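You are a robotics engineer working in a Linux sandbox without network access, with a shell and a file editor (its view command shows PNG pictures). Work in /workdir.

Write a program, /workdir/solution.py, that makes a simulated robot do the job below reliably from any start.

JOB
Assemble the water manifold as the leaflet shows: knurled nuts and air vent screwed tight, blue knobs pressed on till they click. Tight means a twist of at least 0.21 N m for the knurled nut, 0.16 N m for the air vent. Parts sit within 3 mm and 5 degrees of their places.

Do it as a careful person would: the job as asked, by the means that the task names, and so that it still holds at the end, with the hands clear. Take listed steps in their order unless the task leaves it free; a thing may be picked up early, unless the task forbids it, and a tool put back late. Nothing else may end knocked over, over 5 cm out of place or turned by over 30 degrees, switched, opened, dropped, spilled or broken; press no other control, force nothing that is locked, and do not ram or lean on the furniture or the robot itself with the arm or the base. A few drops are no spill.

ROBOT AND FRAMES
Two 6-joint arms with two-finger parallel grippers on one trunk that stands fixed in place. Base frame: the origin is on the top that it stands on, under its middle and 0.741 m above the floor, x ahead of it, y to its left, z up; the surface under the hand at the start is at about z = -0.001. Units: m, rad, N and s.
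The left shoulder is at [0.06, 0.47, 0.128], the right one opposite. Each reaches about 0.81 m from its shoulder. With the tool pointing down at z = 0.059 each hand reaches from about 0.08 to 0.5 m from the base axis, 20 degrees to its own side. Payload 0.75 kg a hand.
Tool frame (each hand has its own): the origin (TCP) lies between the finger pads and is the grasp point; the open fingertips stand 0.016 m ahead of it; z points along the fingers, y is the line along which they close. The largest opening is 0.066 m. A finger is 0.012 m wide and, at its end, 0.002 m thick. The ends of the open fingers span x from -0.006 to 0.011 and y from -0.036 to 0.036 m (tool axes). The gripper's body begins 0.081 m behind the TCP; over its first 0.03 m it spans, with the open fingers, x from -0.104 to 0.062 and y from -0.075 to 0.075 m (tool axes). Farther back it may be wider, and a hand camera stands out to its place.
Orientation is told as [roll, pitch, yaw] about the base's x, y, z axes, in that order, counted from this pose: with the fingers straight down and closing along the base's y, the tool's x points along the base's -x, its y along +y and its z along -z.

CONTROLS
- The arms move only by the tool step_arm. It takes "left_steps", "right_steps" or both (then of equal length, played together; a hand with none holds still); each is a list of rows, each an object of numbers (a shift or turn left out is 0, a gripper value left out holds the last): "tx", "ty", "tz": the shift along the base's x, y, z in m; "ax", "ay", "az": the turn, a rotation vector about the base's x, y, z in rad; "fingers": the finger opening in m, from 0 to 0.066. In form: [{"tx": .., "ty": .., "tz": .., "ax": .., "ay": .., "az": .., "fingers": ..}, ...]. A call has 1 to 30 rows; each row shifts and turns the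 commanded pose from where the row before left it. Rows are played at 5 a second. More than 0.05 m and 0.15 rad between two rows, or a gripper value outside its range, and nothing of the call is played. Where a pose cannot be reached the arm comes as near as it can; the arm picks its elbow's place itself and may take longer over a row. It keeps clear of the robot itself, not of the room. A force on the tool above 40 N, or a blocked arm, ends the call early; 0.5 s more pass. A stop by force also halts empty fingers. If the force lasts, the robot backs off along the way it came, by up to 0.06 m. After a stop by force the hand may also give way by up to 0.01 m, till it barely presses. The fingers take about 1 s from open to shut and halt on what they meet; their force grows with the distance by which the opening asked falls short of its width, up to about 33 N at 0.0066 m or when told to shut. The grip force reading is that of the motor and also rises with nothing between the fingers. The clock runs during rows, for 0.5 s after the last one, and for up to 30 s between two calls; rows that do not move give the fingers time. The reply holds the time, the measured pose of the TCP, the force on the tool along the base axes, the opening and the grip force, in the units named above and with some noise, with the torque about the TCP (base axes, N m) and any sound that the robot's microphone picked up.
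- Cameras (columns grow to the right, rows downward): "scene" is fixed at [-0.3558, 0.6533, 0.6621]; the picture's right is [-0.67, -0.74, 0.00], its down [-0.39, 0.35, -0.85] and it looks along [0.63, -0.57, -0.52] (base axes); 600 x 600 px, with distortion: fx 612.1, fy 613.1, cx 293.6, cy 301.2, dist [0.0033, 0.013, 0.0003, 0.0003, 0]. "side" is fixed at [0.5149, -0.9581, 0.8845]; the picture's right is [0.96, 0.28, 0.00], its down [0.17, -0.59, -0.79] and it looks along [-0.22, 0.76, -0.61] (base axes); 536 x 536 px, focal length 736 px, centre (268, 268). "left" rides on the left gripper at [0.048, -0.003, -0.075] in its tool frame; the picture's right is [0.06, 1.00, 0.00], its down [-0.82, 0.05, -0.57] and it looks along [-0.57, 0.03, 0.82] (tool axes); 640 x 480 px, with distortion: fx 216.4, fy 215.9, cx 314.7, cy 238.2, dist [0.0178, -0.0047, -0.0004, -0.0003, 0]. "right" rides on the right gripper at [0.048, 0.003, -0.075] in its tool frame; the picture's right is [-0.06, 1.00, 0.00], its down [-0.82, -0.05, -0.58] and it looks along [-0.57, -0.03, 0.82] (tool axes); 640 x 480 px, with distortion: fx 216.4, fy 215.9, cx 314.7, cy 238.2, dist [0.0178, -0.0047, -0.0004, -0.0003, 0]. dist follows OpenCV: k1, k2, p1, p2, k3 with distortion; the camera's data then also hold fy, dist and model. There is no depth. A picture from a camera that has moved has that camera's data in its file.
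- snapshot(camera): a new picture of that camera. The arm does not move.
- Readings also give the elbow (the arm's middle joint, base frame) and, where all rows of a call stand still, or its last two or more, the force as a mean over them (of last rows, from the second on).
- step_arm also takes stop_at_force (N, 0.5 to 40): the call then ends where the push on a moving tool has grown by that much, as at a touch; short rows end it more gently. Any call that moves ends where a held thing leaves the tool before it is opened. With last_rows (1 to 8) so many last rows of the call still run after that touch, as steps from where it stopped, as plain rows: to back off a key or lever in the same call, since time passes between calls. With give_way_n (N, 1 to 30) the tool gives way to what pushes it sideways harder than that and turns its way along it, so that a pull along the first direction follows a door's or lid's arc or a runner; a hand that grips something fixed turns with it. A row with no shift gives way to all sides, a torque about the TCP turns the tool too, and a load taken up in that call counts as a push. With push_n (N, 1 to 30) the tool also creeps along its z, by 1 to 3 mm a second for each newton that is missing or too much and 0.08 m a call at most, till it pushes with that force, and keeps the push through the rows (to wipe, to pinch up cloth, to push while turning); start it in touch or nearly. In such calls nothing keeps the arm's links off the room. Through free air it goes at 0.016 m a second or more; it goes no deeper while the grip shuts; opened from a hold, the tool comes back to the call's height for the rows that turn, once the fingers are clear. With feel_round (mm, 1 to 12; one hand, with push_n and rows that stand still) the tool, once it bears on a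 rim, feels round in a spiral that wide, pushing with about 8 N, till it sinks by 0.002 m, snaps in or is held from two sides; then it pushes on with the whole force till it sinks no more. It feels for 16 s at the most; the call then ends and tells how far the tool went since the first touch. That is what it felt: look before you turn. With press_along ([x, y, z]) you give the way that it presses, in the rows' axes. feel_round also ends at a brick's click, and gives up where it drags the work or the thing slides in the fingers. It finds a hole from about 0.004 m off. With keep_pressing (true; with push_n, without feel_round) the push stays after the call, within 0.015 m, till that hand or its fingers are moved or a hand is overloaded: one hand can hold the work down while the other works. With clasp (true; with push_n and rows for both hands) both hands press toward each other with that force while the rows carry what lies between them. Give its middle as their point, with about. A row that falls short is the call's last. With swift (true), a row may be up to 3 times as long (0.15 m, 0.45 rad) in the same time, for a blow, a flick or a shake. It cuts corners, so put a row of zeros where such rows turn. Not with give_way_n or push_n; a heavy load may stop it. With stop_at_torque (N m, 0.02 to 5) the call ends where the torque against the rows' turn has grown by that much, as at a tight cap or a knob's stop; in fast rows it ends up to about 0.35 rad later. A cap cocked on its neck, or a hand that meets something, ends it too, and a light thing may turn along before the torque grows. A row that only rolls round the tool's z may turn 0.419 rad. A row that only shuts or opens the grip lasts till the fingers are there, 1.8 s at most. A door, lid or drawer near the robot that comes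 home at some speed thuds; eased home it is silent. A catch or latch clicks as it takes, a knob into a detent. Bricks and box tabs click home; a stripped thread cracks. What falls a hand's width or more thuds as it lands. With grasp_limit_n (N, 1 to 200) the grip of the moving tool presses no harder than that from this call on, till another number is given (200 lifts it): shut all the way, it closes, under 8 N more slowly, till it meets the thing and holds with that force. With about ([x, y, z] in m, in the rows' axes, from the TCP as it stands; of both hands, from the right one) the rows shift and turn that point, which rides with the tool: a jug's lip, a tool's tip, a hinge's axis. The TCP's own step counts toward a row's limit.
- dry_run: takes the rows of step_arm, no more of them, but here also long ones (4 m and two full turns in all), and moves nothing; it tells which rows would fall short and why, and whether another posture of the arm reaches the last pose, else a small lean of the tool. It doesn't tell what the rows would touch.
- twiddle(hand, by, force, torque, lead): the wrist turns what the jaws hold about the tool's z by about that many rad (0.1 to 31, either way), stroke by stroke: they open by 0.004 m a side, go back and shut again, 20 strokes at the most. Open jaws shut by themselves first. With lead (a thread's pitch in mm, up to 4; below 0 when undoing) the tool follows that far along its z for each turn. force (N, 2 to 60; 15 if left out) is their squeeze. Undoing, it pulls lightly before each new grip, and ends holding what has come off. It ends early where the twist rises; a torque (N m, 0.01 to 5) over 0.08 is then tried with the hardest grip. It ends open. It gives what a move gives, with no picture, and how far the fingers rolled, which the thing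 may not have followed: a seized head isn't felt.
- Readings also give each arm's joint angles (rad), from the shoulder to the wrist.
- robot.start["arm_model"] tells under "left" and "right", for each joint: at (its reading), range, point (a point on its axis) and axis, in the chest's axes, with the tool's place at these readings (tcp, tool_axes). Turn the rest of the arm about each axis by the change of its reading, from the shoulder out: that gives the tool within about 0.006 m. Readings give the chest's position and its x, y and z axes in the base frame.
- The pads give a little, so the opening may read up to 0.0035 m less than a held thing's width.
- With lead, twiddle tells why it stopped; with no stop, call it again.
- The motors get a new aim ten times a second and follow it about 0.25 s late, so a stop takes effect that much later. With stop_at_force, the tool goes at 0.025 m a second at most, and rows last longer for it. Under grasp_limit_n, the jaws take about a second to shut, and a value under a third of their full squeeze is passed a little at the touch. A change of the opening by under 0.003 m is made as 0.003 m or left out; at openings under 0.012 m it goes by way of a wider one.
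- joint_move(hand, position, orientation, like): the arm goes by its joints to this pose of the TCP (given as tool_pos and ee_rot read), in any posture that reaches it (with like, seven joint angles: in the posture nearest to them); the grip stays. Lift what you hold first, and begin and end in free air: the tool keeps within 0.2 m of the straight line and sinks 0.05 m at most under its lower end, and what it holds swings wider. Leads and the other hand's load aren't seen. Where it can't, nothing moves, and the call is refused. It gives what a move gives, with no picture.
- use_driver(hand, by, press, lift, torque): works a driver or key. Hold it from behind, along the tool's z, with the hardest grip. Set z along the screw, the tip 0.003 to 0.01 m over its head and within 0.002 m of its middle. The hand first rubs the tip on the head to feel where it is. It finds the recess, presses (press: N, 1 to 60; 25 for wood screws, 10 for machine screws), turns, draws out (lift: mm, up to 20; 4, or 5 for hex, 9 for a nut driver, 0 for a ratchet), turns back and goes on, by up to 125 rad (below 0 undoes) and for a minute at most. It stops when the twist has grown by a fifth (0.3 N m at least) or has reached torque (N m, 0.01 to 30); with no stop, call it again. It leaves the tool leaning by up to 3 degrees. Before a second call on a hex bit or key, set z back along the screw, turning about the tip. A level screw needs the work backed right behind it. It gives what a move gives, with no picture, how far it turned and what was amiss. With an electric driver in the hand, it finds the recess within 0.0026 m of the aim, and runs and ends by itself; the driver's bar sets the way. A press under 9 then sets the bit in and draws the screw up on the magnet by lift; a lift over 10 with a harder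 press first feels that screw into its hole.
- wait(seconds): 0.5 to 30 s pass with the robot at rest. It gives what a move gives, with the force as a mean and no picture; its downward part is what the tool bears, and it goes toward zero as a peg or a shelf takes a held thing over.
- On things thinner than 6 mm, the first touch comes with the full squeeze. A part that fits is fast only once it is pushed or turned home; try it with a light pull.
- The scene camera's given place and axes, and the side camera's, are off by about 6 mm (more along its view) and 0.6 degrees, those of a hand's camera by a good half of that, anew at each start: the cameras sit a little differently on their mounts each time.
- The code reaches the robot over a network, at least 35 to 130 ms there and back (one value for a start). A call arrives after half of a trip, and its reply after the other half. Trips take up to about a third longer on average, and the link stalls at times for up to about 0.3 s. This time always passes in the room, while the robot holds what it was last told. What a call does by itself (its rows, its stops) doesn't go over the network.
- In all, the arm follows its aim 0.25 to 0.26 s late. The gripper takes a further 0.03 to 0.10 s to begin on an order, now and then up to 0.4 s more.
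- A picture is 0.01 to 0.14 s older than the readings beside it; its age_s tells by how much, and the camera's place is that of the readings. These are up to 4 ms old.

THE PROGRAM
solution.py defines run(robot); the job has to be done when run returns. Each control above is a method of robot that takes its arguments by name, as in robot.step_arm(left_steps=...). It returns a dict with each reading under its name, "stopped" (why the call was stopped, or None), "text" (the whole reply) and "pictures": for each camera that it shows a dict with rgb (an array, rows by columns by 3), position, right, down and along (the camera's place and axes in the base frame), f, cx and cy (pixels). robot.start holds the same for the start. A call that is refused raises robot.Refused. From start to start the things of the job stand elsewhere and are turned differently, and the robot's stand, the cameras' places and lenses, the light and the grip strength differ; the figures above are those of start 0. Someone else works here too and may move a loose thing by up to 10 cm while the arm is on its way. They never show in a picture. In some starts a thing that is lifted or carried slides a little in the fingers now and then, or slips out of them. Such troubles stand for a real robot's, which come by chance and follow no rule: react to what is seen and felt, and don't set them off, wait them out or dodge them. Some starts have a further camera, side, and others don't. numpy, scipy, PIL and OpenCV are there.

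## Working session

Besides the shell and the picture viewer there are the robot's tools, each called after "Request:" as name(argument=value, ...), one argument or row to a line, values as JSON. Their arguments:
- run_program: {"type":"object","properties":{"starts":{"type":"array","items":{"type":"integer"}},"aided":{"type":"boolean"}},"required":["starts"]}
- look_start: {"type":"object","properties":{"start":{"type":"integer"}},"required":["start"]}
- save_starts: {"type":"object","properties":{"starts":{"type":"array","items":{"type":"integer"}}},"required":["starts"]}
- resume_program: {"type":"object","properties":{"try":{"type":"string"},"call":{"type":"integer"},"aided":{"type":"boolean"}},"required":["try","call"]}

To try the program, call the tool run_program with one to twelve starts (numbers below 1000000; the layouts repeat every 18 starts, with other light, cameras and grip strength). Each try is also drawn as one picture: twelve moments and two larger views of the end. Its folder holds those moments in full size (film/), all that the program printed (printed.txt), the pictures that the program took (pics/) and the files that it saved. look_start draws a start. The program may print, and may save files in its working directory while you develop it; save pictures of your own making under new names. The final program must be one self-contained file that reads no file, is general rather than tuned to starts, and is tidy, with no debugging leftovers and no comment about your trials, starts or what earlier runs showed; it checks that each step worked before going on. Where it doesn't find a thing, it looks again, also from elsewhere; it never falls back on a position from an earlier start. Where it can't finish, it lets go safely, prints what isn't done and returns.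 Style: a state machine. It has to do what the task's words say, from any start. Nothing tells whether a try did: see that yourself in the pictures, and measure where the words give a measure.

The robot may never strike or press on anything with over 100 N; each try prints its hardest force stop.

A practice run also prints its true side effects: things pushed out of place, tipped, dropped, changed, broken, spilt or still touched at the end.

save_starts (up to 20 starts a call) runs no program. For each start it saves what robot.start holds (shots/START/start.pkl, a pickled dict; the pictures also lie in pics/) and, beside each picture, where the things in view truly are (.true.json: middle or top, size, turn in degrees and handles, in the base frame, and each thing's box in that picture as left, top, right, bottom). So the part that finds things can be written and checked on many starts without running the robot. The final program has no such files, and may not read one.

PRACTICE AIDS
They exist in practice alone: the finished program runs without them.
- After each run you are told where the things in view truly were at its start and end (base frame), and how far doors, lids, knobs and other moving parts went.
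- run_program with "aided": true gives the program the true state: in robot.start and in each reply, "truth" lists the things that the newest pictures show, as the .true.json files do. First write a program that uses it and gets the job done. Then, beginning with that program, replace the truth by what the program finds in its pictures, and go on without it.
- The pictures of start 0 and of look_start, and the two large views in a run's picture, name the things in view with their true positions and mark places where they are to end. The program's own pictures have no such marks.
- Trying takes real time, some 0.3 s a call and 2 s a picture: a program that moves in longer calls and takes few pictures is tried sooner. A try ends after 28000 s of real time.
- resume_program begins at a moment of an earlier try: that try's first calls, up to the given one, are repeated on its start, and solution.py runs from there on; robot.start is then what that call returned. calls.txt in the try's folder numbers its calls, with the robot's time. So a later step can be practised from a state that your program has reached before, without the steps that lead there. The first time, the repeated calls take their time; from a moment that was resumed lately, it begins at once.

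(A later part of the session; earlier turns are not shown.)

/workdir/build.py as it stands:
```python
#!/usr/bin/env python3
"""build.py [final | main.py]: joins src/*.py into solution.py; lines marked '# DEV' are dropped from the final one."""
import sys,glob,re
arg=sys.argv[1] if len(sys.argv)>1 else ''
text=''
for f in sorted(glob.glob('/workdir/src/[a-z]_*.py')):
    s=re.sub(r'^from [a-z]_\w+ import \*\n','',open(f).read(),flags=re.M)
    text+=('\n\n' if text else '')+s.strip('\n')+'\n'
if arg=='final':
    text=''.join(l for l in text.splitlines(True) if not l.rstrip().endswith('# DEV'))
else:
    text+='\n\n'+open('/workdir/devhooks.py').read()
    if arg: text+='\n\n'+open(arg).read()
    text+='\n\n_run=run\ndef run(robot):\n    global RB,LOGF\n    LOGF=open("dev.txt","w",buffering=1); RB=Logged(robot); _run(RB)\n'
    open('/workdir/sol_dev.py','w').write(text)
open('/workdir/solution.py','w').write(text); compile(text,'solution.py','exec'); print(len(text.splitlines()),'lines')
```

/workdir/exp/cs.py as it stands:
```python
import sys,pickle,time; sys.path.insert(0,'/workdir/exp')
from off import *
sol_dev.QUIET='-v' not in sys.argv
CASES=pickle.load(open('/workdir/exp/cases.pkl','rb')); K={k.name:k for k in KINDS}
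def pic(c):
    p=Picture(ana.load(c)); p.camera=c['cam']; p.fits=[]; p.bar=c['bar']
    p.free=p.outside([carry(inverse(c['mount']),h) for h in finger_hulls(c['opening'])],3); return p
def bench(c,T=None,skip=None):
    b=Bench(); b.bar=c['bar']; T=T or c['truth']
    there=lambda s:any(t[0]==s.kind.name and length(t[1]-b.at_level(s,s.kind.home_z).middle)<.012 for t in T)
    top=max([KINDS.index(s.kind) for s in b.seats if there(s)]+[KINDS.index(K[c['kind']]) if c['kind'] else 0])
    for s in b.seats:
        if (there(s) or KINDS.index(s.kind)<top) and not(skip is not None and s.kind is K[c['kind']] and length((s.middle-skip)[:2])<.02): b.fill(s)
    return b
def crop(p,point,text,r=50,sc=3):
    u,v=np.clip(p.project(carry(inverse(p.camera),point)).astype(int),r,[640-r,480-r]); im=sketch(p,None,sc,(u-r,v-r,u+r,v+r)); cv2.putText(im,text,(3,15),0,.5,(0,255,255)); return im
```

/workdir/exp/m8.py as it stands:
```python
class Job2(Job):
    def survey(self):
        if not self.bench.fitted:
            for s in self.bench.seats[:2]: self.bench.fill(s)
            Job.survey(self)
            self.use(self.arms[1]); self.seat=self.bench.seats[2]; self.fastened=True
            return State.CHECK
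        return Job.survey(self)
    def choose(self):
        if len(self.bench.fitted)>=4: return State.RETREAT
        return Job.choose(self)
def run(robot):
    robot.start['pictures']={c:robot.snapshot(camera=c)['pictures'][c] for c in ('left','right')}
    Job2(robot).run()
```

```bash
cd /workdir; cat devhooks.py; sleep 120; tail -n 25 /tmp/b1.txt | cut -c1-200; python3 build.py exp/m8.py; sed -n 118,128p runs/023_start51/calls.txt | cut -c1-200
```

```text
import sys, pickle as _pickle, time as _time, os as _os
np.set_printoptions(precision=4,suppress=True,linewidth=170)
LOGF=None; RB=None; QUIET=False; MAXCALLS=1500; MAXSECS=5400; _T0=_time.time()
class Logged:
    def __init__(s,robot):
        s._r=robot; s.start=robot.start; s.Refused=robot.Refused; s._f=open('log.pkl','wb'); s._n=0; s.last=robot.start; s.truth=robot.start.get('truth'); s.boards=[t for t in s.truth or [] if t['name']=='water manifold board']
        s._put('start',{},robot.start)
    def _put(s,name,kw,r):
        d={k:v for k,v in r.items() if k!='pictures'}
        d['pictures']={c:{k:v for k,v in p.items() if k!='rgb'} for c,p in r.get('pictures',{}).items()}
        _pickle.dump((s._n,name,kw,d),s._f); s._f.flush()
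    def note(s,tag,data):
        _pickle.dump((s._n,'note',tag,data),s._f); s._f.flush()
    def __getattr__(s,name):
        def call(**kw):
            s._n+=1
            if s._n>MAXCALLS or _time.time()-_T0>MAXSECS: print('WATCHDOG',s._n,flush=True); _os._exit(3)
            r=getattr(s._r,name)(**kw); s._put(name,kw,r); s.truth=r.get('truth') or s.truth; s.boards=s.boards or [t for t in s.truth or [] if t['name']=='water manifold board']
            if 'left_tool_pos' in r: s.last=r
            ex={k:v for k,v in r.items() if not k.startswith(('left_','right_','chest')) and 'joints allow' not in k and k not in('text','truth','pictures','time','taken','stops so far') and v is not None}
            if ex: log('   >',name,str(ex)[:300])
            return r
        return call
def log(*a):
    if LOGF: print(RB._n,*a,file=LOGF)
    elif not QUIET: print(*a)
def note(tag,data):
    if RB: RB.note(tag,data)
def fmt(v):
    v=np.asarray(v); return '['+' '.join('%.1f'%x for x in v[:3]/MM)+(' | '+' '.join('%.1f'%x for x in v[3:]/DEG) if len(v)>3 else '')+']'
def sketch(pic,fits=None,sc=1,crop=None):
    crop=[0,0,pic.width,pic.height] if crop is None else [max(0,int(v)) for v in crop]
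    im=(pic.rgb[crop[1]:crop[3],crop[0]:crop[2],::-1]*255).astype(np.uint8)
    if not im.size: return np.zeros((9,9,3),np.uint8)
    im=cv2.resize(im,None,fx=sc,fy=sc,interpolation=cv2.INTER_CUBIC)
    for f in (getattr(pic,'fits',[]) if fits is None else fits):
        m=getattr(f,'match',f)
        if not len(m.pixels): continue
        for p,w in zip(m.pixels,m.nearest(np.zeros(len(m.pixels)),0.8)[1]):
            x,y=np.round((p-crop[:2]+.5)*sc-.5).astype(int); cv2.circle(im,(x,y),int(sc>2),(0,255,0) if w>.3 else (0,0,255),-1)
    return im
def keep(pic,tag,crop=(215,95,415,295),sc=2):
    if LOGF:
        _os.makedirs('dbg',exist_ok=True); cv2.imwrite('dbg/%04d_%s.jpg'%(RB._n,tag.replace(' ','_')),sketch(pic,None,sc,crop),[1,92])
def true_parts(truth=None):
    b=RB.boards[0]
    B=frame(turn(EZ*(b['yaw']+90)*DEG),b['centre'])
    return B,[(t['name'],carry(inverse(B),t['centre']),t.get('tilt'),t.get('yaw')) for t in (truth or RB.truth)]
def versus(part):
    if not RB or not RB.truth: return ''
    try: T=[t for t in true_parts()[1] if t[0]==part.kind.name]
    except IndexError: return ''
    if not T: return '(no truth)'
    t=min(T,key=lambda t:length(t[1]-part.middle)); return 'err%s t%d/%s'%(fmt(part.middle-t[1]),round(part.tilt/DEG),t[2]) if length(t[1]-part.middle)<.03 else '(no truth)'
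def show(m):
    return '%s %s %s t%d -> %s cost %.1f pitch %d lean %d/%d open %d'%(m.arm.side[0],m.part.kind.name[-6:],fmt(m.part.middle),m.part.tilt/DEG,'seat %d'%(m.seat.middle[1]/MM) if m.seat else 'ASIDE '+fmt(m.goal.middle),m.cost,m.pitch/DEG,angle(-EZ,m.grasp[:3,2])/DEG,angle(-EZ,m.release[:3,2])/DEG,m.opening/MM)
def trace(job,state):
    log('==',state.name,'t%d'%job.link.reply['time'],'real %d cpu %d'%(_time.time()-_T0,_time.process_time()))
1977 lines
118 242.0 s joint_move
119 243.0 s step_arm
120 244.0 s joint_move
121 245.0 s step_arm
122 251.8 s step_arm
123 256.5 s step_arm
```

Request:
resume_program(
  try="023_start51",
  call=123,
  aided=true,
)

```text
start 51: the program ran to its end; ended at 528 s after 120 calls; force stops 0; side effects: none; picture: runs/027_start51/film.png
truly, at the start (base frame, m): valve insert middle [0.036, 0.072, 0.006], turned 78.0 degrees; valve insert middle [0.112, 0.161, 0.028], turned -140.0 degrees; valve insert middle [0.223, 0.165, 0.028], turned -103.0 degrees; valve insert middle [0.302, 0.062, 0.028], turned 36.0 degrees; knurled nut middle [0.294, 0.139, 0.013], turned -103.0 degrees; valve knob middle [0.031, -0.301, 0.015], turned 175.0 degrees; knurled nut middle [0.313, -0.014, 0.013], turned 24.0 degrees; valve knob middle [0.178, -0.341, 0.015], turned -74.0 degrees; knurled nut middle [0.362, 0.123, 0.013], turned -103.0 degrees; valve knob middle [0.309, -0.344, 0.013], turned -147.0 degrees; knurled nut middle [0.408, 0.076, 0.01], turned -177.0 degrees; valve knob middle [0.267, -0.173, 0.015], turned -142.0 degrees; air vent middle [0.235, -0.35, 0.032], turned -103.0 degrees; teal t-shirt middle [0.448, -0.326, 0.029], its own corners (two of the hem, then the upper outer ends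) [[0.526, -0.339, -0.001], [0.454, -0.331, -0.001], [0.421, -0.219, -0.002], [0.484, -0.413, -0.002]], the middle of its top edge [0.371, -0.285, 0.002], 20% lying open; folded teal t-shirt middle [0.349, -0.594, 0.032], turned 78.0 degrees; folded teal t-shirt middle [0.349, -0.589, 0.011], turned 76.0 degrees
truly, at the end (base frame, m): valve insert middle [0.132, -0.101, 0.079], turned -105.0 degrees; valve insert middle [0.159, 0.015, 0.079], turned -72.0 degrees; valve insert middle [0.146, -0.043, 0.079], turned -55.0 degrees; valve insert middle [0.118, -0.159, 0.079], turned 117.0 degrees; knurled nut middle [0.294, 0.139, 0.013], turned -103.0 degrees; valve knob middle [0.031, -0.301, 0.015], turned 175.0 degrees; knurled nut middle [0.313, -0.014, 0.013], turned 24.0 degrees; valve knob middle [0.178, -0.342, 0.015], turned -74.0 degrees; knurled nut middle [0.362, 0.123, 0.013], turned -103.0 degrees; valve knob middle [0.31, -0.344, 0.013], turned -146.0 degrees; knurled nut middle [0.408, 0.076, 0.01], turned -177.0 degrees; valve knob middle [0.267, -0.173, 0.015], turned -142.0 degrees; air vent middle [0.235, -0.35, 0.032], turned -103.0 degrees; folded teal t-shirt middle [0.349, -0.594, 0.032], turned 78.0 degrees; teal t-shirt middle [0.448, -0.326, 0.029], its own corners (two of the hem, then the upper outer ends) [[0.526, -0.339, -0.001], [0.454, -0.331, -0.001], [0.421, -0.219, -0.002], [0.484, -0.413, -0.002]], the middle of its top edge [0.371, -0.285, 0.002], 20% lying open; folded teal t-shirt middle [0.349, -0.589, 0.011], turned 76.0 degrees
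Not done: the knurled nut at +100 mm along the bar.
Not done: the knurled nut at +40 mm along the bar.
Not done: the knurled nut at -20 mm along the bar.
Not done: the knurled nut at -80 mm along the bar.
Not done: the air vent at -136 mm along the bar.
Not done: the valve knob at +100 mm along the bar.
Not done: the valve knob at +40 mm along the bar.
Not done: the valve knob at -20 mm along the bar.
Not done: the valve knob at -80 mm along the bar.
```

```bash
cd /workdir; grep -v "settle\|  see \|route" runs/027_start51/dev.txt | cut -c1-190 | head -70; cat /tmp/b1.txt | tail -22 | cut -c1-180; cat /tmp/b5.txt | tail -12 | cut -c1-180
```

```text
2 == ORIENT t256 real 4 cpu 0
13 == SURVEY t282 real 30 cpu 7
28   found air vent [85.5 -245.3 26.5] 0 err[-0.8 -0.5 -0.5] t0/0 q 0.47 e 0.66 shows 1.00
28   found valve knob [27.2 -249.2 9.6] 0 err[-1.6 -0.3 -0.4] t0/0 q 0.94 e 0.80 shows 1.00
28   found valve knob [77.4 -64.7 9.7] 0 err[-0.1 -0.4 -0.3] t0/0 q 0.66 e 0.89 shows 1.00
28   found valve knob [-125.4 -242.4 9.6] 0 err[-1.9 0.6 -0.4] t0/0 q 0.90 e 0.78 shows 1.00
28   found valve knob [156.7 -222.3 8.3] 23 err[-1.1 -1.1 0.3] t23/23 q 0.60 e 0.82 shows 1.00
28   found valve knob [216.8 -135.2 10.4] 90 (no truth) q 0.34 e 0.46 shows 1.00
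28   found knurled nut [87.3 100.1 8.0] 0 err[0.6 0.0 -0.0] t0/0 q 0.91 e 0.95 shows 1.00
28   found knurled nut [105.5 245.5 8.0] 0 err[2.1 -0.1 -0.0] t0/0 q 0.80 e 0.94 shows 1.00
28   found knurled nut [160.9 209.6 4.7] 20 err[2.1 -0.6 -0.3] t20/20 q 0.62 e 0.93 shows 1.00
28   found knurled nut [35.2 245.4 8.0] 0 err[1.4 0.5 0.0] t0/0 q 0.77 e 0.90 shows 1.00
28   found valve insert [-202.6 124.0 0.9] 104 err[0.2 1.5 -0.1] t104/104 q 0.70 e 0.73 shows 1.00
28 == CHECK t316 real 74 cpu 18
31   CHECK valve insert 0.68 like 0.43 up 4.8 12 err[-0.6 0.8 -1.0] t12/11
31 == TAKE_OFF t329 real 83 cpu 18
32 == PICK t334 real 86 cpu 18
38   width 11.5 33.1 [2.6 0.0 13.3]
39 == PUT_ON t343 real 97 cpu 18
41   heldfit 0.53
41   held 0.53 [2.2 0.0 13.4] change [-0.4 0.0 0.1] -0.5 err[-0.2 2.1 -0.8] t0/0
43   heldfit 0.56
43   held 0.56 [2.8 -0.1 13.1] change [0.5 -0.2 -0.2] 0.9 err[-1.2 2.0 -1.0] t1/0
46   proud [0.1 -0.2 2.4] [ 0.9 -0.3 18.8]
47    > step_arm {'stopped': 'stopped in row 6 (right hand): it sank and bears again, or is held from two sides; the commanded pose is now the measured one', 'the right tool went since the f
48   proud [-0.2 0.2 -0.7] [-0.9 -0.6  0.2]
48 == PRESS_HOME t366 real 153 cpu 19
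51   press 25 [-0.1 0.3 -3.2] 
52 == CHECK t371 real 168 cpu 19
56   CHECK valve insert 0.73 like 0.40 up 0.7 1 err[-0.7 1.5 0.0] t1/1
56 == CHOOSE t376 real 172 cpu 19
56 == APPROACH t376 real 173 cpu 20
56   move l insert [-202.6 124.0 0.9] t104 -> ASIDE [27.5 77.5 8.9] cost 28.2 pitch -90 lean 26/14 open 24
62   again q 0.64 e 0.71 shows 1.00 err[-0.3 -2.6 0.1] t104/104
62 == PICK t397 real 188 cpu 22
68   width 11.5 32.6 [7.1 -1.4 15.9]
69 == SET_ASIDE t408 real 197 cpu 22
73   heldfit 0.63
73   held 0.63 [7.3 0.1 11.2] change [0.2 0.1 -4.7] -1.7 err[-0.3 -0.6 1.9] t102/103
80 == CHOOSE t437 real 232 cpu 22
80 == APPROACH t437 real 233 cpu 23
80   move r insert [27.5 77.5 8.9] t104 -> seat -20 cost 12.2 pitch 67 lean 36/67 open 29
86   again q 0.56 e 0.48 shows 1.00 err[1.4 0.8 0.1] t105/104
86 == PICK t456 real 249 cpu 24
92   width 11.5 32.4 [-0.0 0.1 13.3]
93 == PUT_ON t467 real 260 cpu 24
96   heldfit 0.47
96   held 0.47 [-1.1 -0.1 14.0] change [-1.0 -0.1 0.7] 1.6 err[-0.3 1.6 -1.1] t1/1
98   proud [-0.3 0.2 1.9] [-1.  -1.6  9.6]
99 == CHECK t483 real 283 cpu 25
104   CHECK valve insert 0.72 like 0.40 up 9.8 1 err[-0.5 0.2 -0.0] t1/1
104 == PRESS_HOME t498 real 295 cpu 25
113   press 25 [0.3 0.8 -3.8] 
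114 == CHECK t513 real 318 cpu 25
118   CHECK valve insert 0.69 like 0.41 up 1.0 1 err[-0.4 0.6 0.2] t1/1
118 == CHOOSE t518 real 323 cpu 25
118 == RETREAT t518 real 323 cpu 25
018_29:116 sert [-88.8 240.6 22.0] 0 -> ('[1.0 0.8 1.1]', 0) [('valve insert', '[48.1 229.0 8.8]', 'q 0.58 e 0.49 shows 0.55')]
021_41:190  nut [49.0 127.0 8.0] 0 -> ('[-1.3 0.8 -0.2]', 0) [('valve insert', '[137.4 122.2 8.1]', 'q 0.56 e 0.47 shows 0.60')]
021_48:28 sert [-204.4 226.4 1.0] 104 -> ('[-2.1 0.7 0.2]', 105) [('air vent', '[-155.7 105.1 13.0]', 'q 0.23 e 0.32 shows 0.77')]
022_1:182  nut [144.4 251.5 8.0] 0 -> ('[-3.2 1.5 -0.5]', 0) []
022_41:192  nut [50.0 127.0 8.0] 0 -> ('[-0.6 0.9 -0.1]', 0) [('valve insert', '[135.2 112.8 8.0]', 'q 0.62 e 0.48 shows 0.51')]
022_9:28 sert [-148.4 258.4 23.0] 0 -> ('[2.7 1.4 -0.2]', 0) []
023_47:187  nut [155.8 -68.7 7.0] 30 -> ('[0.1 0.2 -1.2]', 22) []
023_47:367  nut [89.7 -20.6 8.0] 0 -> ('[0.2 0.6 0.4]', 0) [('valve insert', '[220.1 43.9 0.8]', 'q 0.31 e 0.37 shows 0.56')]
023_50:28 sert [-212.0 200.4 1.0] 104 -> ('[-3.6 -1.1 0.1]', 105) []
023_50:88 sert [-46.0 235.7 23.0] 0 -> ('[-1.2 0.3 0.0]', 0) [('valve insert', '[47.9 245.6 8.8]', 'q 0.69 e 0.38 shows 0.57')]
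023_52:153  nut [11.7 257.8 8.0] 0 -> ('[0.9 0.1 -0.1]', 0) [('valve insert', '[145.2 249.5 8.0]', 'q 0.60 e 0.51 shows 0.57')]
023_59:129  nut [165.0 5.0 4.0] 16 -> ('[1.6 1.1 -3.7]', 0) []
023_59:149  nut [52.0 237.0 8.0] 0 -> ('[-1.6 0.9 0.0]', 0) [('valve insert', '[31.9 149.9 8.9]', 'q 0.57 e 0.42 shows 0.60')]
valve insert 148 [[1.0, 2.3, 3.7], [0.3, 0.8, 2.5]]
knurled nut 146 [[1.0, 2.0, 4.2], [0.2, 0.4, 15.9]]
air vent 23 [[1.3, 2.3, 2.7], [0.1, 0.5, 5.3]]
valve knob 109 [[1.2, 1.8, 2.8], [0.5, 1.1, 2.3]]
secs 453
025_51:40   CHECK valve insert 0.75 like 0.42 up 3.2 11  | ('[-1.8 -3.1 5.7]', 11)
025_51:57   CHECK valve insert 0.75 like 0.44 up 3.2 10  | ('[-1.5 -3.6 5.4]', 11)
025_51:73   CHECK valve insert 0.74 like 0.42 up 3.2 10  | ('[-1.4 -2.4 5.7]', 11)
025_51:92   CHECK valve insert 0.73 like 0.45 up 4.0 10  | ('[-1.4 -2.5 5.5]', 10)
('air vent', False) 49 [[0.07, 0.07, 0.1, 0.21, 0.24], [-1.47, -1.45, -1.35, -0.63, -0.47]]
('air vent', True) 36 [[0.78, 0.8, 0.87, 0.91, 0.92], [0.35, 0.38, 0.45, 0.48, 0.5], [-1.21, -0.84, -0.19, 0.9, 1.22], [0.0, 0.0, 0.0, 0.0, 1.0]]
('knurled nut', False) 185 [[0.2, 0.23, 0.32, 0.42, 0.59], [-0.11, 0.04, 0.17, 0.31, 0.81]]
('knurled nut', True) 99 [[0.7, 0.76, 0.82, 0.88, 0.89], [0.42, 0.45, 0.61, 0.78, 0.8], [-0.74, -0.59, 0.31, 1.23, 1.98], [0.0, 0.0, 1.0, 2.0, 2.0]]
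('valve insert', False) 84 [[0.16, 0.2, 0.27, 0.45, 0.54], [-0.95, -0.84, -0.7, -0.42, -0.11]]
('valve insert', True) 124 [[0.62, 0.65, 0.72, 0.77, 0.79], [0.32, 0.35, 0.41, 0.46, 0.48], [-2.47, -0.91, 0.56, 2.43, 3.33], [-1.0, -1.0, 0.0, 1.0, 2.0]]
('valve knob', False) 155 [[0.12, 0.15, 0.19, 0.26, 0.34], [-0.99, -0.82, -0.63, -0.43, -0.34]]
('valve knob', True) 76 [[0.58, 0.67, 0.79, 0.87, 0.88], [0.36, 0.45, 0.74, 0.87, 0.89], [-0.99, -0.78, 0.24, 1.19, 1.48], [0.0, 0.75, 1.0, 1.25, 2.0]]
```

```bash
cd /workdir; python3 build.py; (OMP_NUM_THREADS=1 timeout 1500 python3 exp/b4.py > /tmp/b4.txt 2>&1 &) ; ls runs/027_start51
```

```text
1961 lines
calls.txt
dbg
dev.txt
film
film.png
log.pkl
pics
printed.txt
solution.py
```

Request:
run_program(
  starts=[57,69,74,65,77,84,60,67,64,58],
  aided=true,
)

```text
start 57: the program ran to its end; ended at 1227 s after 628 calls; force stops 0; side effects: none; picture: runs/028_start57/film.png
truly, at the start (base frame, m): valve insert middle [0.123, 0.147, 0.023], turned 141.0 degrees; valve insert middle [0.178, 0.172, 0.023], turned -102.0 degrees; valve insert middle [0.078, 0.248, 0.001], turned -104.0 degrees; valve insert middle [0.365, 0.103, 0.023], turned -92.0 degrees; knurled nut middle [0.32, 0.191, 0.008], turned -102.0 degrees; valve knob middle [0.21, -0.301, 0.01], turned -64.0 degrees; knurled nut middle [0.254, -0.111, 0.008], turned 128.0 degrees; valve knob middle [0.031, -0.261, 0.008], turned 76.0 degrees; knurled nut middle [0.439, 0.18, 0.007], turned -125.0 degrees; valve knob middle [0.255, -0.042, 0.01], turned -9.0 degrees; knurled nut middle [0.359, 0.007, 0.008], turned -160.0 degrees; valve knob middle [0.353, -0.102, 0.01], turned 117.0 degrees; air vent middle [0.31, -0.293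, 0.015], turned 169.0 degrees; teal t-shirt middle [0.48, -0.271, 0.024], its own corners (two of the hem, then the upper outer ends) [[0.559, -0.283, -0.006], [0.487, -0.276, -0.006], [0.453, -0.164, -0.007], [0.518, -0.357, -0.007]], the middle of its top edge [0.403, -0.231, -0.003], 20% lying open; manifold bar middle [0.167, -0.028, 0.032], turned -102.0 degrees; water manifold board middle [0.235, -0.041, 0.0], turned -102.0 degrees
truly, at the end (base frame, m): valve insert middle [0.15, -0.105, 0.074], turned 115.0 degrees; valve insert middle [0.164, -0.048, 0.074], turned -44.0 degrees; valve insert middle [0.19, 0.07, 0.074], turned 72.0 degrees; valve insert middle [0.177, 0.011, 0.074], turned -52.0 degrees; knurled nut middle [0.19, 0.07, 0.064], turned -73.0 degrees; valve knob middle [0.164, -0.048, 0.094], turned -109.0 degrees; knurled nut middle [0.15, -0.106, 0.064], turned 38.0 degrees; valve knob middle [0.15, -0.105, 0.094], turned -74.0 degrees; knurled nut middle [0.176, 0.011, 0.064], turned 170.0 degrees; valve knob middle [0.19, 0.07, 0.094], turned -57.0 degrees; knurled nut middle [0.163, -0.047, 0.064], turned 12.0 degrees; valve knob middle [0.177, 0.011, 0.094], turned 90.0 degrees; air vent middle [0.138, -0.16, 0.079], turned 157.0 degrees; folded teal t-shirt middle [0.386, -0.541, 0.028], turned 79.0 degrees; folded teal t-shirt middle [0.386, -0.535, 0.006], turned 77.0 degrees; linen tray middle [0.387, -0.538, -0.002], turned 78.0 degrees
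The manifold is assembled.

start 69: the program ran to its end; ended at 1321 s after 654 calls; force stops 0; side effects: none; picture: runs/028_start69/film.png
truly, at the start (base frame, m): valve insert middle [0.036, 0.072, 0.004], turned 78.0 degrees; valve insert middle [0.112, 0.161, 0.026], turned -140.0 degrees; valve insert middle [0.223, 0.165, 0.026], turned -103.0 degrees; valve insert middle [0.302, 0.062, 0.026], turned 36.0 degrees; knurled nut middle [0.294, 0.139, 0.011], turned -103.0 degrees; valve knob middle [0.031, -0.301, 0.012], turned 175.0 degrees; knurled nut middle [0.313, -0.014, 0.011], turned 24.0 degrees; valve knob middle [0.178, -0.341, 0.012], turned -74.0 degrees; knurled nut middle [0.362, 0.123, 0.011], turned -103.0 degrees; valve knob middle [0.309, -0.344, 0.011], turned -147.0 degrees; knurled nut middle [0.408, 0.076, 0.008], turned -177.0 degrees; valve knob middle [0.267, -0.173, 0.012], turned -142.0 degrees; air vent middle [0.235, -0.35, 0.029], turned -103.0 degrees; teal t-shirt middle [0.448, -0.326, 0.027], its own corners (two of the hem, then the upper outer ends) [[0.526, -0.339, -0.004], [0.454, -0.331, -0.004], [0.421, -0.219, -0.004], [0.484, -0.413, -0.004]], the middle of its top edge [0.371, -0.285, 0.0], 20% lying open; folded teal t-shirt middle [0.349, -0.594, 0.03], turned 78.0 degrees; folded teal t-shirt middle [0.349, -0.589, 0.009], turned 76.0 degrees
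truly, at the end (base frame, m): valve insert middle [0.146, -0.038, 0.076], turned 71.0 degrees; valve insert middle [0.16, 0.021, 0.076], turned -85.0 degrees; valve insert middle [0.12, -0.154, 0.076], turned -66.0 degrees; valve insert middle [0.133, -0.095, 0.076], turned -41.0 degrees; knurled nut middle [0.16, 0.021, 0.067], turned -75.0 degrees; valve knob middle [0.146, -0.038, 0.096], turned 102.0 degrees; knurled nut middle [0.146, -0.037, 0.067], turned -29.0 degrees; valve knob middle [0.12, -0.154, 0.096], turned -95.0 degrees; knurled nut middle [0.133, -0.096, 0.067], turned -165.0 degrees; valve knob middle [0.16, 0.021, 0.096], turned -144.0 degrees; knurled nut middle [0.12, -0.154, 0.067], turned 50.0 degrees; valve knob middle [0.133, -0.095, 0.096], turned 157.0 degrees; air vent middle [0.107, -0.209, 0.082], turned -136.0 degrees; folded teal t-shirt middle [0.349, -0.594, 0.03], turned 78.0 degrees; teal t-shirt middle [0.448, -0.326, 0.027], its own corners (two of the hem, then the upper outer ends) [[0.526, -0.339, -0.004], [0.454, -0.331, -0.004], [0.421, -0.219, -0.004], [0.484, -0.413, -0.004]], the middle of its top edge [0.371, -0.285, 0.0], 20% lying open; folded teal t-shirt middle [0.349, -0.589, 0.009], turned 76.0 degrees
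The manifold is assembled.

start 74: the program ran to its end; ended at 1146 s after 601 calls; force stops 0; side effects: none; picture: runs/028_start74/film.png
truly, at the start (base frame, m): valve insert middle [0.079, 0.154, 0.018], turned 12.0 degrees; valve insert middle [0.163, 0.217, 0.026], turned -41.0 degrees; valve insert middle [0.075, -0.058, 0.004], turned 96.0 degrees; valve insert middle [0.345, 0.059, 0.026], turned 168.0 degrees; knurled nut middle [0.258, 0.271, 0.011], turned -79.0 degrees; valve knob middle [0.202, -0.215, 0.012], turned 128.0 degrees; knurled nut middle [0.398, 0.176, 0.01], turned 24.0 degrees; valve knob middle [0.356, -0.214, 0.012], turned -177.0 degrees; knurled nut middle [0.335, 0.268, 0.011], turned 92.0 degrees; valve knob middle [0.419, 0.09, 0.01], turned -44.0 degrees; knurled nut middle [0.339, -0.01, 0.011], turned 151.0 degrees; valve knob middle [0.273, 0.117, 0.012], turned -122.0 degrees; air vent middle [0.403, -0.199, 0.029], turned -79.0 degrees; manifold bar middle [0.203, 0.009, 0.035], turned -79.0 degrees; water manifold board middle [0.271, 0.024, 0.003], turned -79.0 degrees; teal t-shirt middle [0.587, -0.09, 0.027], its own corners (two of the hem, then the upper outer ends) [[0.664, -0.07, -0.004], [0.594, -0.093, -0.004], [0.519, -0.003, -0.004], [0.656, -0.155, -0.004]], the middle of its top edge [0.5, -0.084, 0.0], 20% lying open
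truly, at the end (base frame, m): valve insert middle [0.196, 0.051, 0.076], turned 78.0 degrees; valve insert middle [0.185, 0.11, 0.076], turned 33.0 degrees; valve insert middle [0.218, -0.066, 0.076], turned -11.0 degrees; valve insert middle [0.207, -0.008, 0.076], turned -140.0 degrees; knurled nut middle [0.185, 0.11, 0.067], turned -42.0 degrees; valve knob middle [0.196, 0.051, 0.096], turned 109.0 degrees; knurled nut middle [0.196, 0.051, 0.067], turned -26.0 degrees; valve knob middle [0.207, -0.008, 0.096], turned 157.0 degrees; knurled nut middle [0.207, -0.008, 0.067], turned 140.0 degrees; valve knob middle [0.185, 0.11, 0.096], turned 105.0 degrees; knurled nut middle [0.218, -0.067, 0.067], turned 117.0 degrees; valve knob middle [0.218, -0.066, 0.096], turned -62.0 degrees; air vent middle [0.228, -0.122, 0.081], turned -89.0 degrees; water manifold leaflet middle [0.55, 0.276, 0.127], turned -79.0 degrees; folded teal t-shirt middle [0.607, -0.376, 0.03], turned 102.0 degrees; folded teal t-shirt middle [0.604, -0.371, 0.009], turned 100.0 degrees
The manifold is assembled.

start 65: the program ran to its end; ended at 1927 s after 935 calls; force stops 0; side effects: none; picture: runs/028_start65/film.png
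truly, at the start (base frame, m): valve insert middle [0.141, 0.209, 0.027], turned -132.0 degrees; valve insert middle [0.014, 0.178, 0.005], turned -40.0 degrees; valve insert middle [0.07, 0.048, 0.019], turned 91.0 degrees; valve insert middle [0.379, 0.084, 0.027], turned 123.0 degrees; knurled nut middle [0.266, 0.207, 0.012], turned 12.0 degrees; valve knob middle [0.121, -0.286, 0.013], turned -44.0 degrees; knurled nut middle [0.39, -0.095, 0.011], turned -106.0 degrees; valve knob middle [0.239, -0.264, 0.013], turned -26.0 degrees; knurled nut middle [0.385, 0.22, 0.01], turned 20.0 degrees; valve knob middle [0.283, -0.199, 0.013], turned 136.0 degrees; knurled nut middle [0.324, -0.048, 0.012], turned -14.0 degrees; valve knob middle [0.259, -0.013, 0.013], turned -115.0 degrees; air vent middle [0.432, -0.237, 0.011], turned -166.0 degrees; teal t-shirt middle [0.526, -0.198, 0.027], its own corners (two of the hem, then the upper outer ends) [[0.605, -0.191, -0.003], [0.533, -0.201, -0.003], [0.474, -0.1, -0.003], [0.582, -0.273, -0.003]], the middle of its top edge [0.44, -0.176, 0.001], 20% lying open; water manifold board middle [0.234, -0.03, 0.004], turned -89.0 degrees; water manifold leaflet middle [0.523, 0.229, 0.128], turned -89.0 degrees
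truly, at the end (base frame, m): valve insert middle [0.164, 0.009, 0.077], turned -85.0 degrees; valve insert middle [0.162, 0.069, 0.077], turned -22.0 degrees; valve insert middle [0.166, -0.11, 0.077], turned 67.0 degrees; valve insert middle [0.165, -0.051, 0.077], turned -156.0 degrees; knurled nut middle [0.162, 0.069, 0.068], turned 58.0 degrees; valve knob middle [0.164, 0.009, 0.097], turned 170.0 degrees; knurled nut middle [0.166, -0.111, 0.068], turned 167.0 degrees; valve knob middle [0.166, -0.11, 0.097], turned -106.0 degrees; knurled nut middle [0.164, 0.009, 0.068], turned -31.0 degrees; valve knob middle [0.165, -0.051, 0.097], turned 165.0 degrees; knurled nut middle [0.165, -0.051, 0.068], turned -83.0 degrees; valve knob middle [0.162, 0.069, 0.097], turned -145.0 degrees; air vent middle [0.167, -0.167, 0.083], turned -116.0 degrees; folded teal t-shirt middle [0.498, -0.485, 0.031], turned 94.0 degrees; folded teal t-shirt middle [0.494, -0.477, 0.01], turned 91.0 degrees; linen tray middle [0.495, -0.479, 0.002], turned 91.0 degrees
pick: the left arm did not get through (stopped in row 7 (left hand): the held thing left the tool; the commanded pose is now the measured one)
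pick: the left arm did not get through (stopped in row 6 (left hand): the held thing left the tool; the commanded pose is now the measured one)
The manifold is assembled.

start 77: the program ran to its end; ended at 1079 s after 584 calls; force stops 0; side effects: none; picture: runs/028_start77/film.png
truly, at the start (base frame, m): valve insert middle [0.181, 0.317, 0.015], turned 38.0 degrees; valve insert middle [0.209, 0.257, 0.023], turned 122.0 degrees; valve insert middle [0.303, 0.319, 0.023], turned -90.0 degrees; valve insert middle [0.371, 0.126, 0.023], turned -132.0 degrees; knurled nut middle [0.392, 0.301, 0.008], turned 17.0 degrees; valve knob middle [0.259, -0.142, 0.009], turned 71.0 degrees; knurled nut middle [0.466, 0.184, 0.008], turned 36.0 degrees; valve knob middle [0.34, -0.181, 0.009], turned -90.0 degrees; knurled nut middle [0.506, 0.069, 0.004], turned -9.0 degrees; valve knob middle [0.361, 0.024, 0.009], turned -75.0 degrees; knurled nut middle [0.476, -0.087, 0.008], turned 52.0 degrees; valve knob middle [0.44, 0.085, 0.009], turned 93.0 degrees; air vent middle [0.425, -0.182, 0.026], turned -90.0 degrees; manifold bar middle [0.271, 0.063, 0.032], turned -90.0 degrees; water manifold board middle [0.341, 0.064, 0.0], turned -90.0 degrees; teal t-shirt middle [0.627, -0.112, 0.024], its own corners (two of the hem, then the upper outer ends) [[0.707, -0.108, -0.007], [0.634, -0.116, -0.007], [0.579, -0.013, -0.007], [0.682, -0.189, -0.007]], the middle of its top edge [0.544, -0.089, -0.003], 20% lying open
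truly, at the end (base frame, m): valve insert middle [0.273, 0.043, 0.073], turned 101.0 degrees; valve insert middle [0.273, 0.163, 0.073], turned 180.0 degrees; valve insert middle [0.273, 0.103, 0.073], turned -59.0 degrees; valve insert middle [0.272, -0.017, 0.073], turned -84.0 degrees; knurled nut middle [0.273, 0.163, 0.064], turned 1.0 degrees; valve knob middle [0.273, 0.163, 0.093], turned -171.0 degrees; knurled nut middle [0.272, 0.043, 0.064], turned 48.0 degrees; valve knob middle [0.272, -0.017, 0.093], turned -112.0 degrees; knurled nut middle [0.273, 0.103, 0.064], turned -109.0 degrees; valve knob middle [0.273, 0.043, 0.093], turned 5.0 degrees; knurled nut middle [0.272, -0.017, 0.064], turned 139.0 degrees; valve knob middle [0.273, 0.103, 0.093], turned 118.0 degrees; air vent middle [0.271, -0.073, 0.079], turned -115.0 degrees; folded teal t-shirt middle [0.589, -0.396, 0.027], turned 90.0 degrees; folded teal t-shirt middle [0.588, -0.39, 0.006], turned 89.0 degrees; linen tray middle [0.589, -0.393, -0.002], turned 90.0 degrees
The manifold is assembled.

start 84: the program ran to its end; ended at 1120 s after 587 calls; force stops 0; side effects: none; picture: runs/028_start84/film.png
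truly, at the start (base frame, m): valve insert middle [0.044, 0.15, 0.03], turned 153.0 degrees; valve insert middle [-0.034, 0.244, 0.008], turned -83.0 degrees; valve insert middle [0.122, 0.306, 0.03], turned -78.0 degrees; valve insert middle [0.24, 0.084, 0.03], turned -166.0 degrees; knurled nut middle [0.215, 0.304, 0.015], turned 54.0 degrees; valve knob middle [0.194, -0.136, 0.016], turned -95.0 degrees; knurled nut middle [0.28, 0.174, 0.015], turned 14.0 degrees; valve knob middle [0.086, -0.127, 0.013], turned 37.0 degrees; knurled nut middle [0.265, 0.326, 0.015], turned -78.0 degrees; valve knob middle [0.275, -0.056, 0.016], turned 158.0 degrees; knurled nut middle [0.253, 0.026, 0.015], turned 88.0 degrees; valve knob middle [0.309, 0.075, 0.016], turned 86.0 degrees; air vent middle [0.347, -0.157, 0.033], turned -78.0 degrees; water manifold leaflet middle [0.467, 0.305, 0.132], turned -78.0 degrees; teal t-shirt middle [0.53, -0.046, 0.031], its own corners (two of the hem, then the upper outer ends) [[0.606, -0.026, 0.0], [0.537, -0.049, 0.0], [0.461, 0.04, 0.0], [0.599, -0.11, 0.0]], the middle of its top edge [0.443, -0.041, 0.004], 20% lying open; manifold bar middle [0.145, 0.05, 0.039], turned -78.0 degrees
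truly, at the end (base frame, m): valve insert middle [0.161, -0.03, 0.08], turned 128.0 degrees; valve insert middle [0.15, 0.028, 0.08], turned -4.0 degrees; valve insert middle [0.138, 0.087, 0.08], turned -95.0 degrees; knurled nut middle [0.126, 0.147, 0.071], turned 76.0 degrees; valve knob middle [0.15, 0.028, 0.1], turned -63.0 degrees; knurled nut middle [0.149, 0.029, 0.071], turned 67.0 degrees; valve knob middle [0.161, -0.03, 0.1], turned -121.0 degrees; knurled nut middle [0.137, 0.088, 0.071], turned -38.0 degrees; valve knob middle [0.138, 0.087, 0.1], turned 111.0 degrees; knurled nut middle [0.161, -0.03, 0.071], turned -178.0 degrees; valve knob middle [0.126, 0.146, 0.1], turned 146.0 degrees; air vent middle [0.172, -0.085, 0.086], turned -112.0 degrees; water manifold leaflet middle [0.467, 0.305, 0.132], turned -78.0 degrees; folded teal t-shirt middle [0.552, -0.332, 0.034], turned 103.0 degrees; folded teal t-shirt middle [0.55, -0.327, 0.013], turned 101.0 degrees; linen tray middle [0.551, -0.329, 0.005], turned 102.0 degrees
The manifold is assembled.

start 60: the program ran to its end; ended at 1328 s after 645 calls; force stops 1, the hardest at 42 N; side effects: none; picture: runs/028_start60/film.png
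truly, at the start (base frame, m): valve insert middle [0.236, 0.239, 0.021], turned -33.0 degrees; valve insert middle [0.098, 0.225, -0.001], turned -88.0 degrees; valve insert middle [0.239, 0.162, 0.021], turned -10.0 degrees; valve insert middle [0.446, 0.077, 0.021], turned 62.0 degrees; knurled nut middle [0.319, 0.223, 0.006], turned 60.0 degrees; valve knob middle [0.215, -0.241, 0.008], turned -120.0 degrees; knurled nut middle [0.35, 0.094, 0.006], turned 167.0 degrees; valve knob middle [0.363, -0.267, 0.008], turned 148.0 degrees; knurled nut middle [0.46, 0.224, 0.003], turned -70.0 degrees; valve knob middle [0.345, -0.12, 0.008], turned -112.0 degrees; knurled nut middle [0.392, 0.188, 0.006], turned -98.0 degrees; valve knob middle [0.378, 0.042, 0.008], turned -178.0 degrees; air vent middle [0.071, -0.157, 0.005], turned 2.0 degrees; manifold bar middle [0.239, -0.024, 0.03], turned -88.0 degrees; water manifold board middle [0.309, -0.021, -0.002], turned -88.0 degrees; water manifold leaflet middle [0.62, 0.223, 0.123], turned -88.0 degrees
truly, at the end (base frame, m): valve insert middle [0.238, 0.017, 0.071], turned 6.0 degrees; valve insert middle [0.236, 0.076, 0.071], turned 95.0 degrees; valve insert middle [0.243, -0.102, 0.071], turned 153.0 degrees; valve insert middle [0.241, -0.042, 0.071], turned -32.0 degrees; knurled nut middle [0.236, 0.077, 0.062], turned 104.0 degrees; valve knob middle [0.238, 0.017, 0.092], turned 174.0 degrees; knurled nut middle [0.24, -0.043, 0.062], turned 180.0 degrees; valve knob middle [0.241, -0.042, 0.092], turned 130.0 degrees; knurled nut middle [0.242, -0.103, 0.062], turned -159.0 degrees; valve knob middle [0.243, -0.102, 0.092], turned -76.0 degrees; knurled nut middle [0.238, 0.017, 0.062],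 turned -53.0 degrees; valve knob middle [0.236, 0.076, 0.092], turned -129.0 degrees; air vent middle [0.244, -0.159, 0.077], turned 151.0 degrees; folded teal t-shirt middle [0.576, -0.469, 0.025], turned 93.0 degrees; folded teal t-shirt middle [0.574, -0.464, 0.004], turned 91.0 degrees; linen tray middle [0.575, -0.466, -0.004], turned 92.0 degrees
The manifold is assembled.

start 67: the program ran to its end; ended at 1113 s after 585 calls; force stops 0; side effects: none; picture: runs/028_start67/film.png
truly, at the start (base frame, m): valve insert middle [0.112, 0.233, 0.004], turned 136.0 degrees; valve insert middle [0.245, 0.181, 0.025], turned -37.0 degrees; valve insert middle [0.223, 0.224, 0.025], turned 83.0 degrees; valve insert middle [0.357, 0.005, 0.025], turned 52.0 degrees; knurled nut middle [0.34, 0.227, 0.011], turned -163.0 degrees; valve knob middle [0.173, -0.201, 0.012], turned 136.0 degrees; knurled nut middle [0.366, -0.084, 0.011], turned -143.0 degrees; valve knob middle [0.319, -0.25, 0.012], turned -90.0 degrees; knurled nut middle [0.42, 0.241, 0.011], turned -90.0 degrees; valve knob middle [0.344, 0.12, 0.012], turned 47.0 degrees; knurled nut middle [0.419, 0.039, 0.011], turned 128.0 degrees; valve knob middle [0.424, -0.111, 0.012], turned -176.0 degrees; air vent middle [0.435, -0.255, 0.018], turned -53.0 degrees; manifold bar middle [0.247, -0.007, 0.035], turned -90.0 degrees; water manifold board middle [0.317, -0.005, 0.003], turned -90.0 degrees; water manifold leaflet middle [0.588, 0.196, 0.127], turned -89.0 degrees
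truly, at the end (base frame, m): valve insert middle [0.248, 0.093, 0.076], turned -176.0 degrees; valve insert middle [0.248, -0.027, 0.076], turned 18.0 degrees; valve insert middle [0.248, 0.033, 0.076], turned 123.0 degrees; valve insert middle [0.249, -0.086, 0.076], turned 72.0 degrees; knurled nut middle [0.248, 0.093, 0.067], turned -136.0 degrees; valve knob middle [0.248, 0.033, 0.096], turned -88.0 degrees; knurled nut middle [0.248, -0.087, 0.067], turned 136.0 degrees; valve knob middle [0.248, -0.027, 0.096], turned -127.0 degrees; knurled nut middle [0.248, 0.033, 0.067], turned -42.0 degrees; valve knob middle [0.248, 0.093, 0.096], turned 115.0 degrees; knurled nut middle [0.248, -0.027, 0.067], turned 39.0 degrees; valve knob middle [0.249, -0.086, 0.096], turned 156.0 degrees; air vent middle [0.248, -0.143, 0.081], turned 170.0 degrees; folded teal t-shirt middle [0.57, -0.461, 0.03], turned 91.0 degrees; folded teal t-shirt middle [0.569, -0.456, 0.009], turned 90.0 degrees; linen tray middle [0.57, -0.458, 0.001], turned 90.0 degrees
The manifold is assembled.

start 64: the program ran to its end; ended at 1153 s after 614 calls; force stops 0; side effects: none; picture: runs/028_start64/film.png
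truly, at the start (base frame, m): valve insert middle [0.081, 0.2, -0.001], turned -38.0 degrees; valve insert middle [0.148, 0.262, 0.021], turned 96.0 degrees; valve insert middle [0.24, 0.329, 0.021], turned -87.0 degrees; valve insert middle [0.313, 0.094, 0.021], turned -109.0 degrees; knurled nut middle [0.303, 0.31, 0.006], turned -123.0 degrees; valve knob middle [0.141, -0.052, 0.006], turned -173.0 degrees; knurled nut middle [0.447, -0.05, 0.006], turned -89.0 degrees; valve knob middle [0.231, -0.124, 0.008], turned -43.0 degrees; knurled nut middle [0.385, 0.326, 0.006], turned -87.0 degrees; valve knob middle [0.445, -0.107, 0.008], turned -17.0 degrees; knurled nut middle [0.301, 0.216, 0.006], turned -140.0 degrees; valve knob middle [0.339, -0.008, 0.008], turned 36.0 degrees; air vent middle [0.163, -0.182, 0.013], turned -124.0 degrees; manifold bar middle [0.222, 0.072, 0.03], turned -87.0 degrees; water manifold board middle [0.292, 0.076, -0.002], turned -87.0 degrees; teal t-shirt middle [0.588, -0.084, 0.022], its own corners (two of the hem, then the upper outer ends) [[0.666, -0.075, -0.008], [0.595, -0.087, -0.008], [0.534, 0.012, -0.009], [0.646, -0.158, -0.009]], the middle of its top edge [0.503, -0.065, -0.005], 20% lying open
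truly, at the end (base frame, m): valve insert middle [0.219, 0.171, 0.072], turned 10.0 degrees; valve insert middle [0.224, 0.051, 0.072], turned -178.0 degrees; valve insert middle [0.222, 0.111, 0.072], turned -52.0 degrees; valve insert middle [0.226, -0.009, 0.072], turned -61.0 degrees; knurled nut middle [0.219, 0.172, 0.062], turned -118.0 degrees; valve knob middle [0.219, 0.171, 0.092], turned -22.0 degrees; knurled nut middle [0.226, -0.008, 0.062], turned -49.0 degrees; valve knob middle [0.222, 0.111, 0.092], turned 80.0 degrees; knurled nut middle [0.221, 0.112, 0.062], turned -40.0 degrees; valve knob middle [0.226, -0.009, 0.092], turned -82.0 degrees; knurled nut middle [0.224, 0.052, 0.062], turned 26.0 degrees; valve knob middle [0.224, 0.051, 0.092], turned -7.0 degrees; air vent middle [0.228, -0.064, 0.077], turned 179.0 degrees; water manifold leaflet middle [0.57, 0.334, 0.123], turned -80.0 degrees; folded teal t-shirt middle [0.565, -0.369, 0.026], turned 94.0 degrees; folded teal t-shirt middle [0.563, -0.363, 0.004], turned 92.0 degrees
The manifold is assembled.

start 58: the program ran to its end; ended at 1233 s after 621 calls; force stops 0; side effects: none; picture: runs/028_start58/film.png
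truly, at the start (base frame, m): valve insert middle [0.104, 0.095, 0.02], turned 1.0 degrees; valve insert middle [0.139, 0.183, 0.028], turned -140.0 degrees; valve insert middle [0.231, 0.214, 0.028], turned -11.0 degrees; valve insert middle [0.381, 0.09, 0.028], turned -46.0 degrees; knurled nut middle [0.31, 0.205, 0.013], turned 19.0 degrees; valve knob middle [0.374, -0.258, 0.015], turned -8.0 degrees; knurled nut middle [0.434, 0.045, 0.011], turned -158.0 degrees; valve knob middle [0.158, -0.255, 0.013], turned -117.0 degrees; knurled nut middle [0.358, 0.218, 0.013], turned -82.0 degrees; valve knob middle [0.446, -0.193, 0.015], turned -135.0 degrees; knurled nut middle [0.384, -0.026, 0.013], turned 122.0 degrees; valve knob middle [0.319, 0.101, 0.015], turned 135.0 degrees; air vent middle [0.295, -0.266, 0.02], turned 164.0 degrees; water manifold board middle [0.287, -0.039, 0.005], turned -82.0 degrees; manifold bar middle [0.217, -0.05, 0.037], turned -82.0 degrees; water manifold leaflet middle [0.566, 0.24, 0.13], turned -84.0 degrees
truly, at the end (base frame, m): valve insert middle [0.227, -0.127, 0.078], turned 74.0 degrees; valve insert middle [0.206, 0.05, 0.078], turned -62.0 degrees; valve insert middle [0.213, -0.009, 0.078], turned 50.0 degrees; valve insert middle [0.22, -0.068, 0.078], turned 118.0 degrees; knurled nut middle [0.206, 0.051, 0.069], turned 23.0 degrees; valve knob middle [0.22, -0.068, 0.099], turned -27.0 degrees; knurled nut middle [0.227, -0.128, 0.069], turned 78.0 degrees; valve knob middle [0.213, -0.009, 0.099], turned 87.0 degrees; knurled nut middle [0.213, -0.009, 0.069], turned -37.0 degrees; valve knob middle [0.227, -0.127, 0.099], turned -127.0 degrees; knurled nut middle [0.22, -0.068, 0.069], turned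 -55.0 degrees; valve knob middle [0.206, 0.05, 0.099], turned -165.0 degrees; air vent middle [0.233, -0.184, 0.084], turned -162.0 degrees; water manifold leaflet middle [0.566, 0.24, 0.13], turned -84.0 degrees; folded teal t-shirt middle [0.596, -0.46, 0.032], turned 98.0 degrees; folded teal t-shirt middle [0.594, -0.454, 0.011], turned 97.0 degrees
The manifold is assembled.
```

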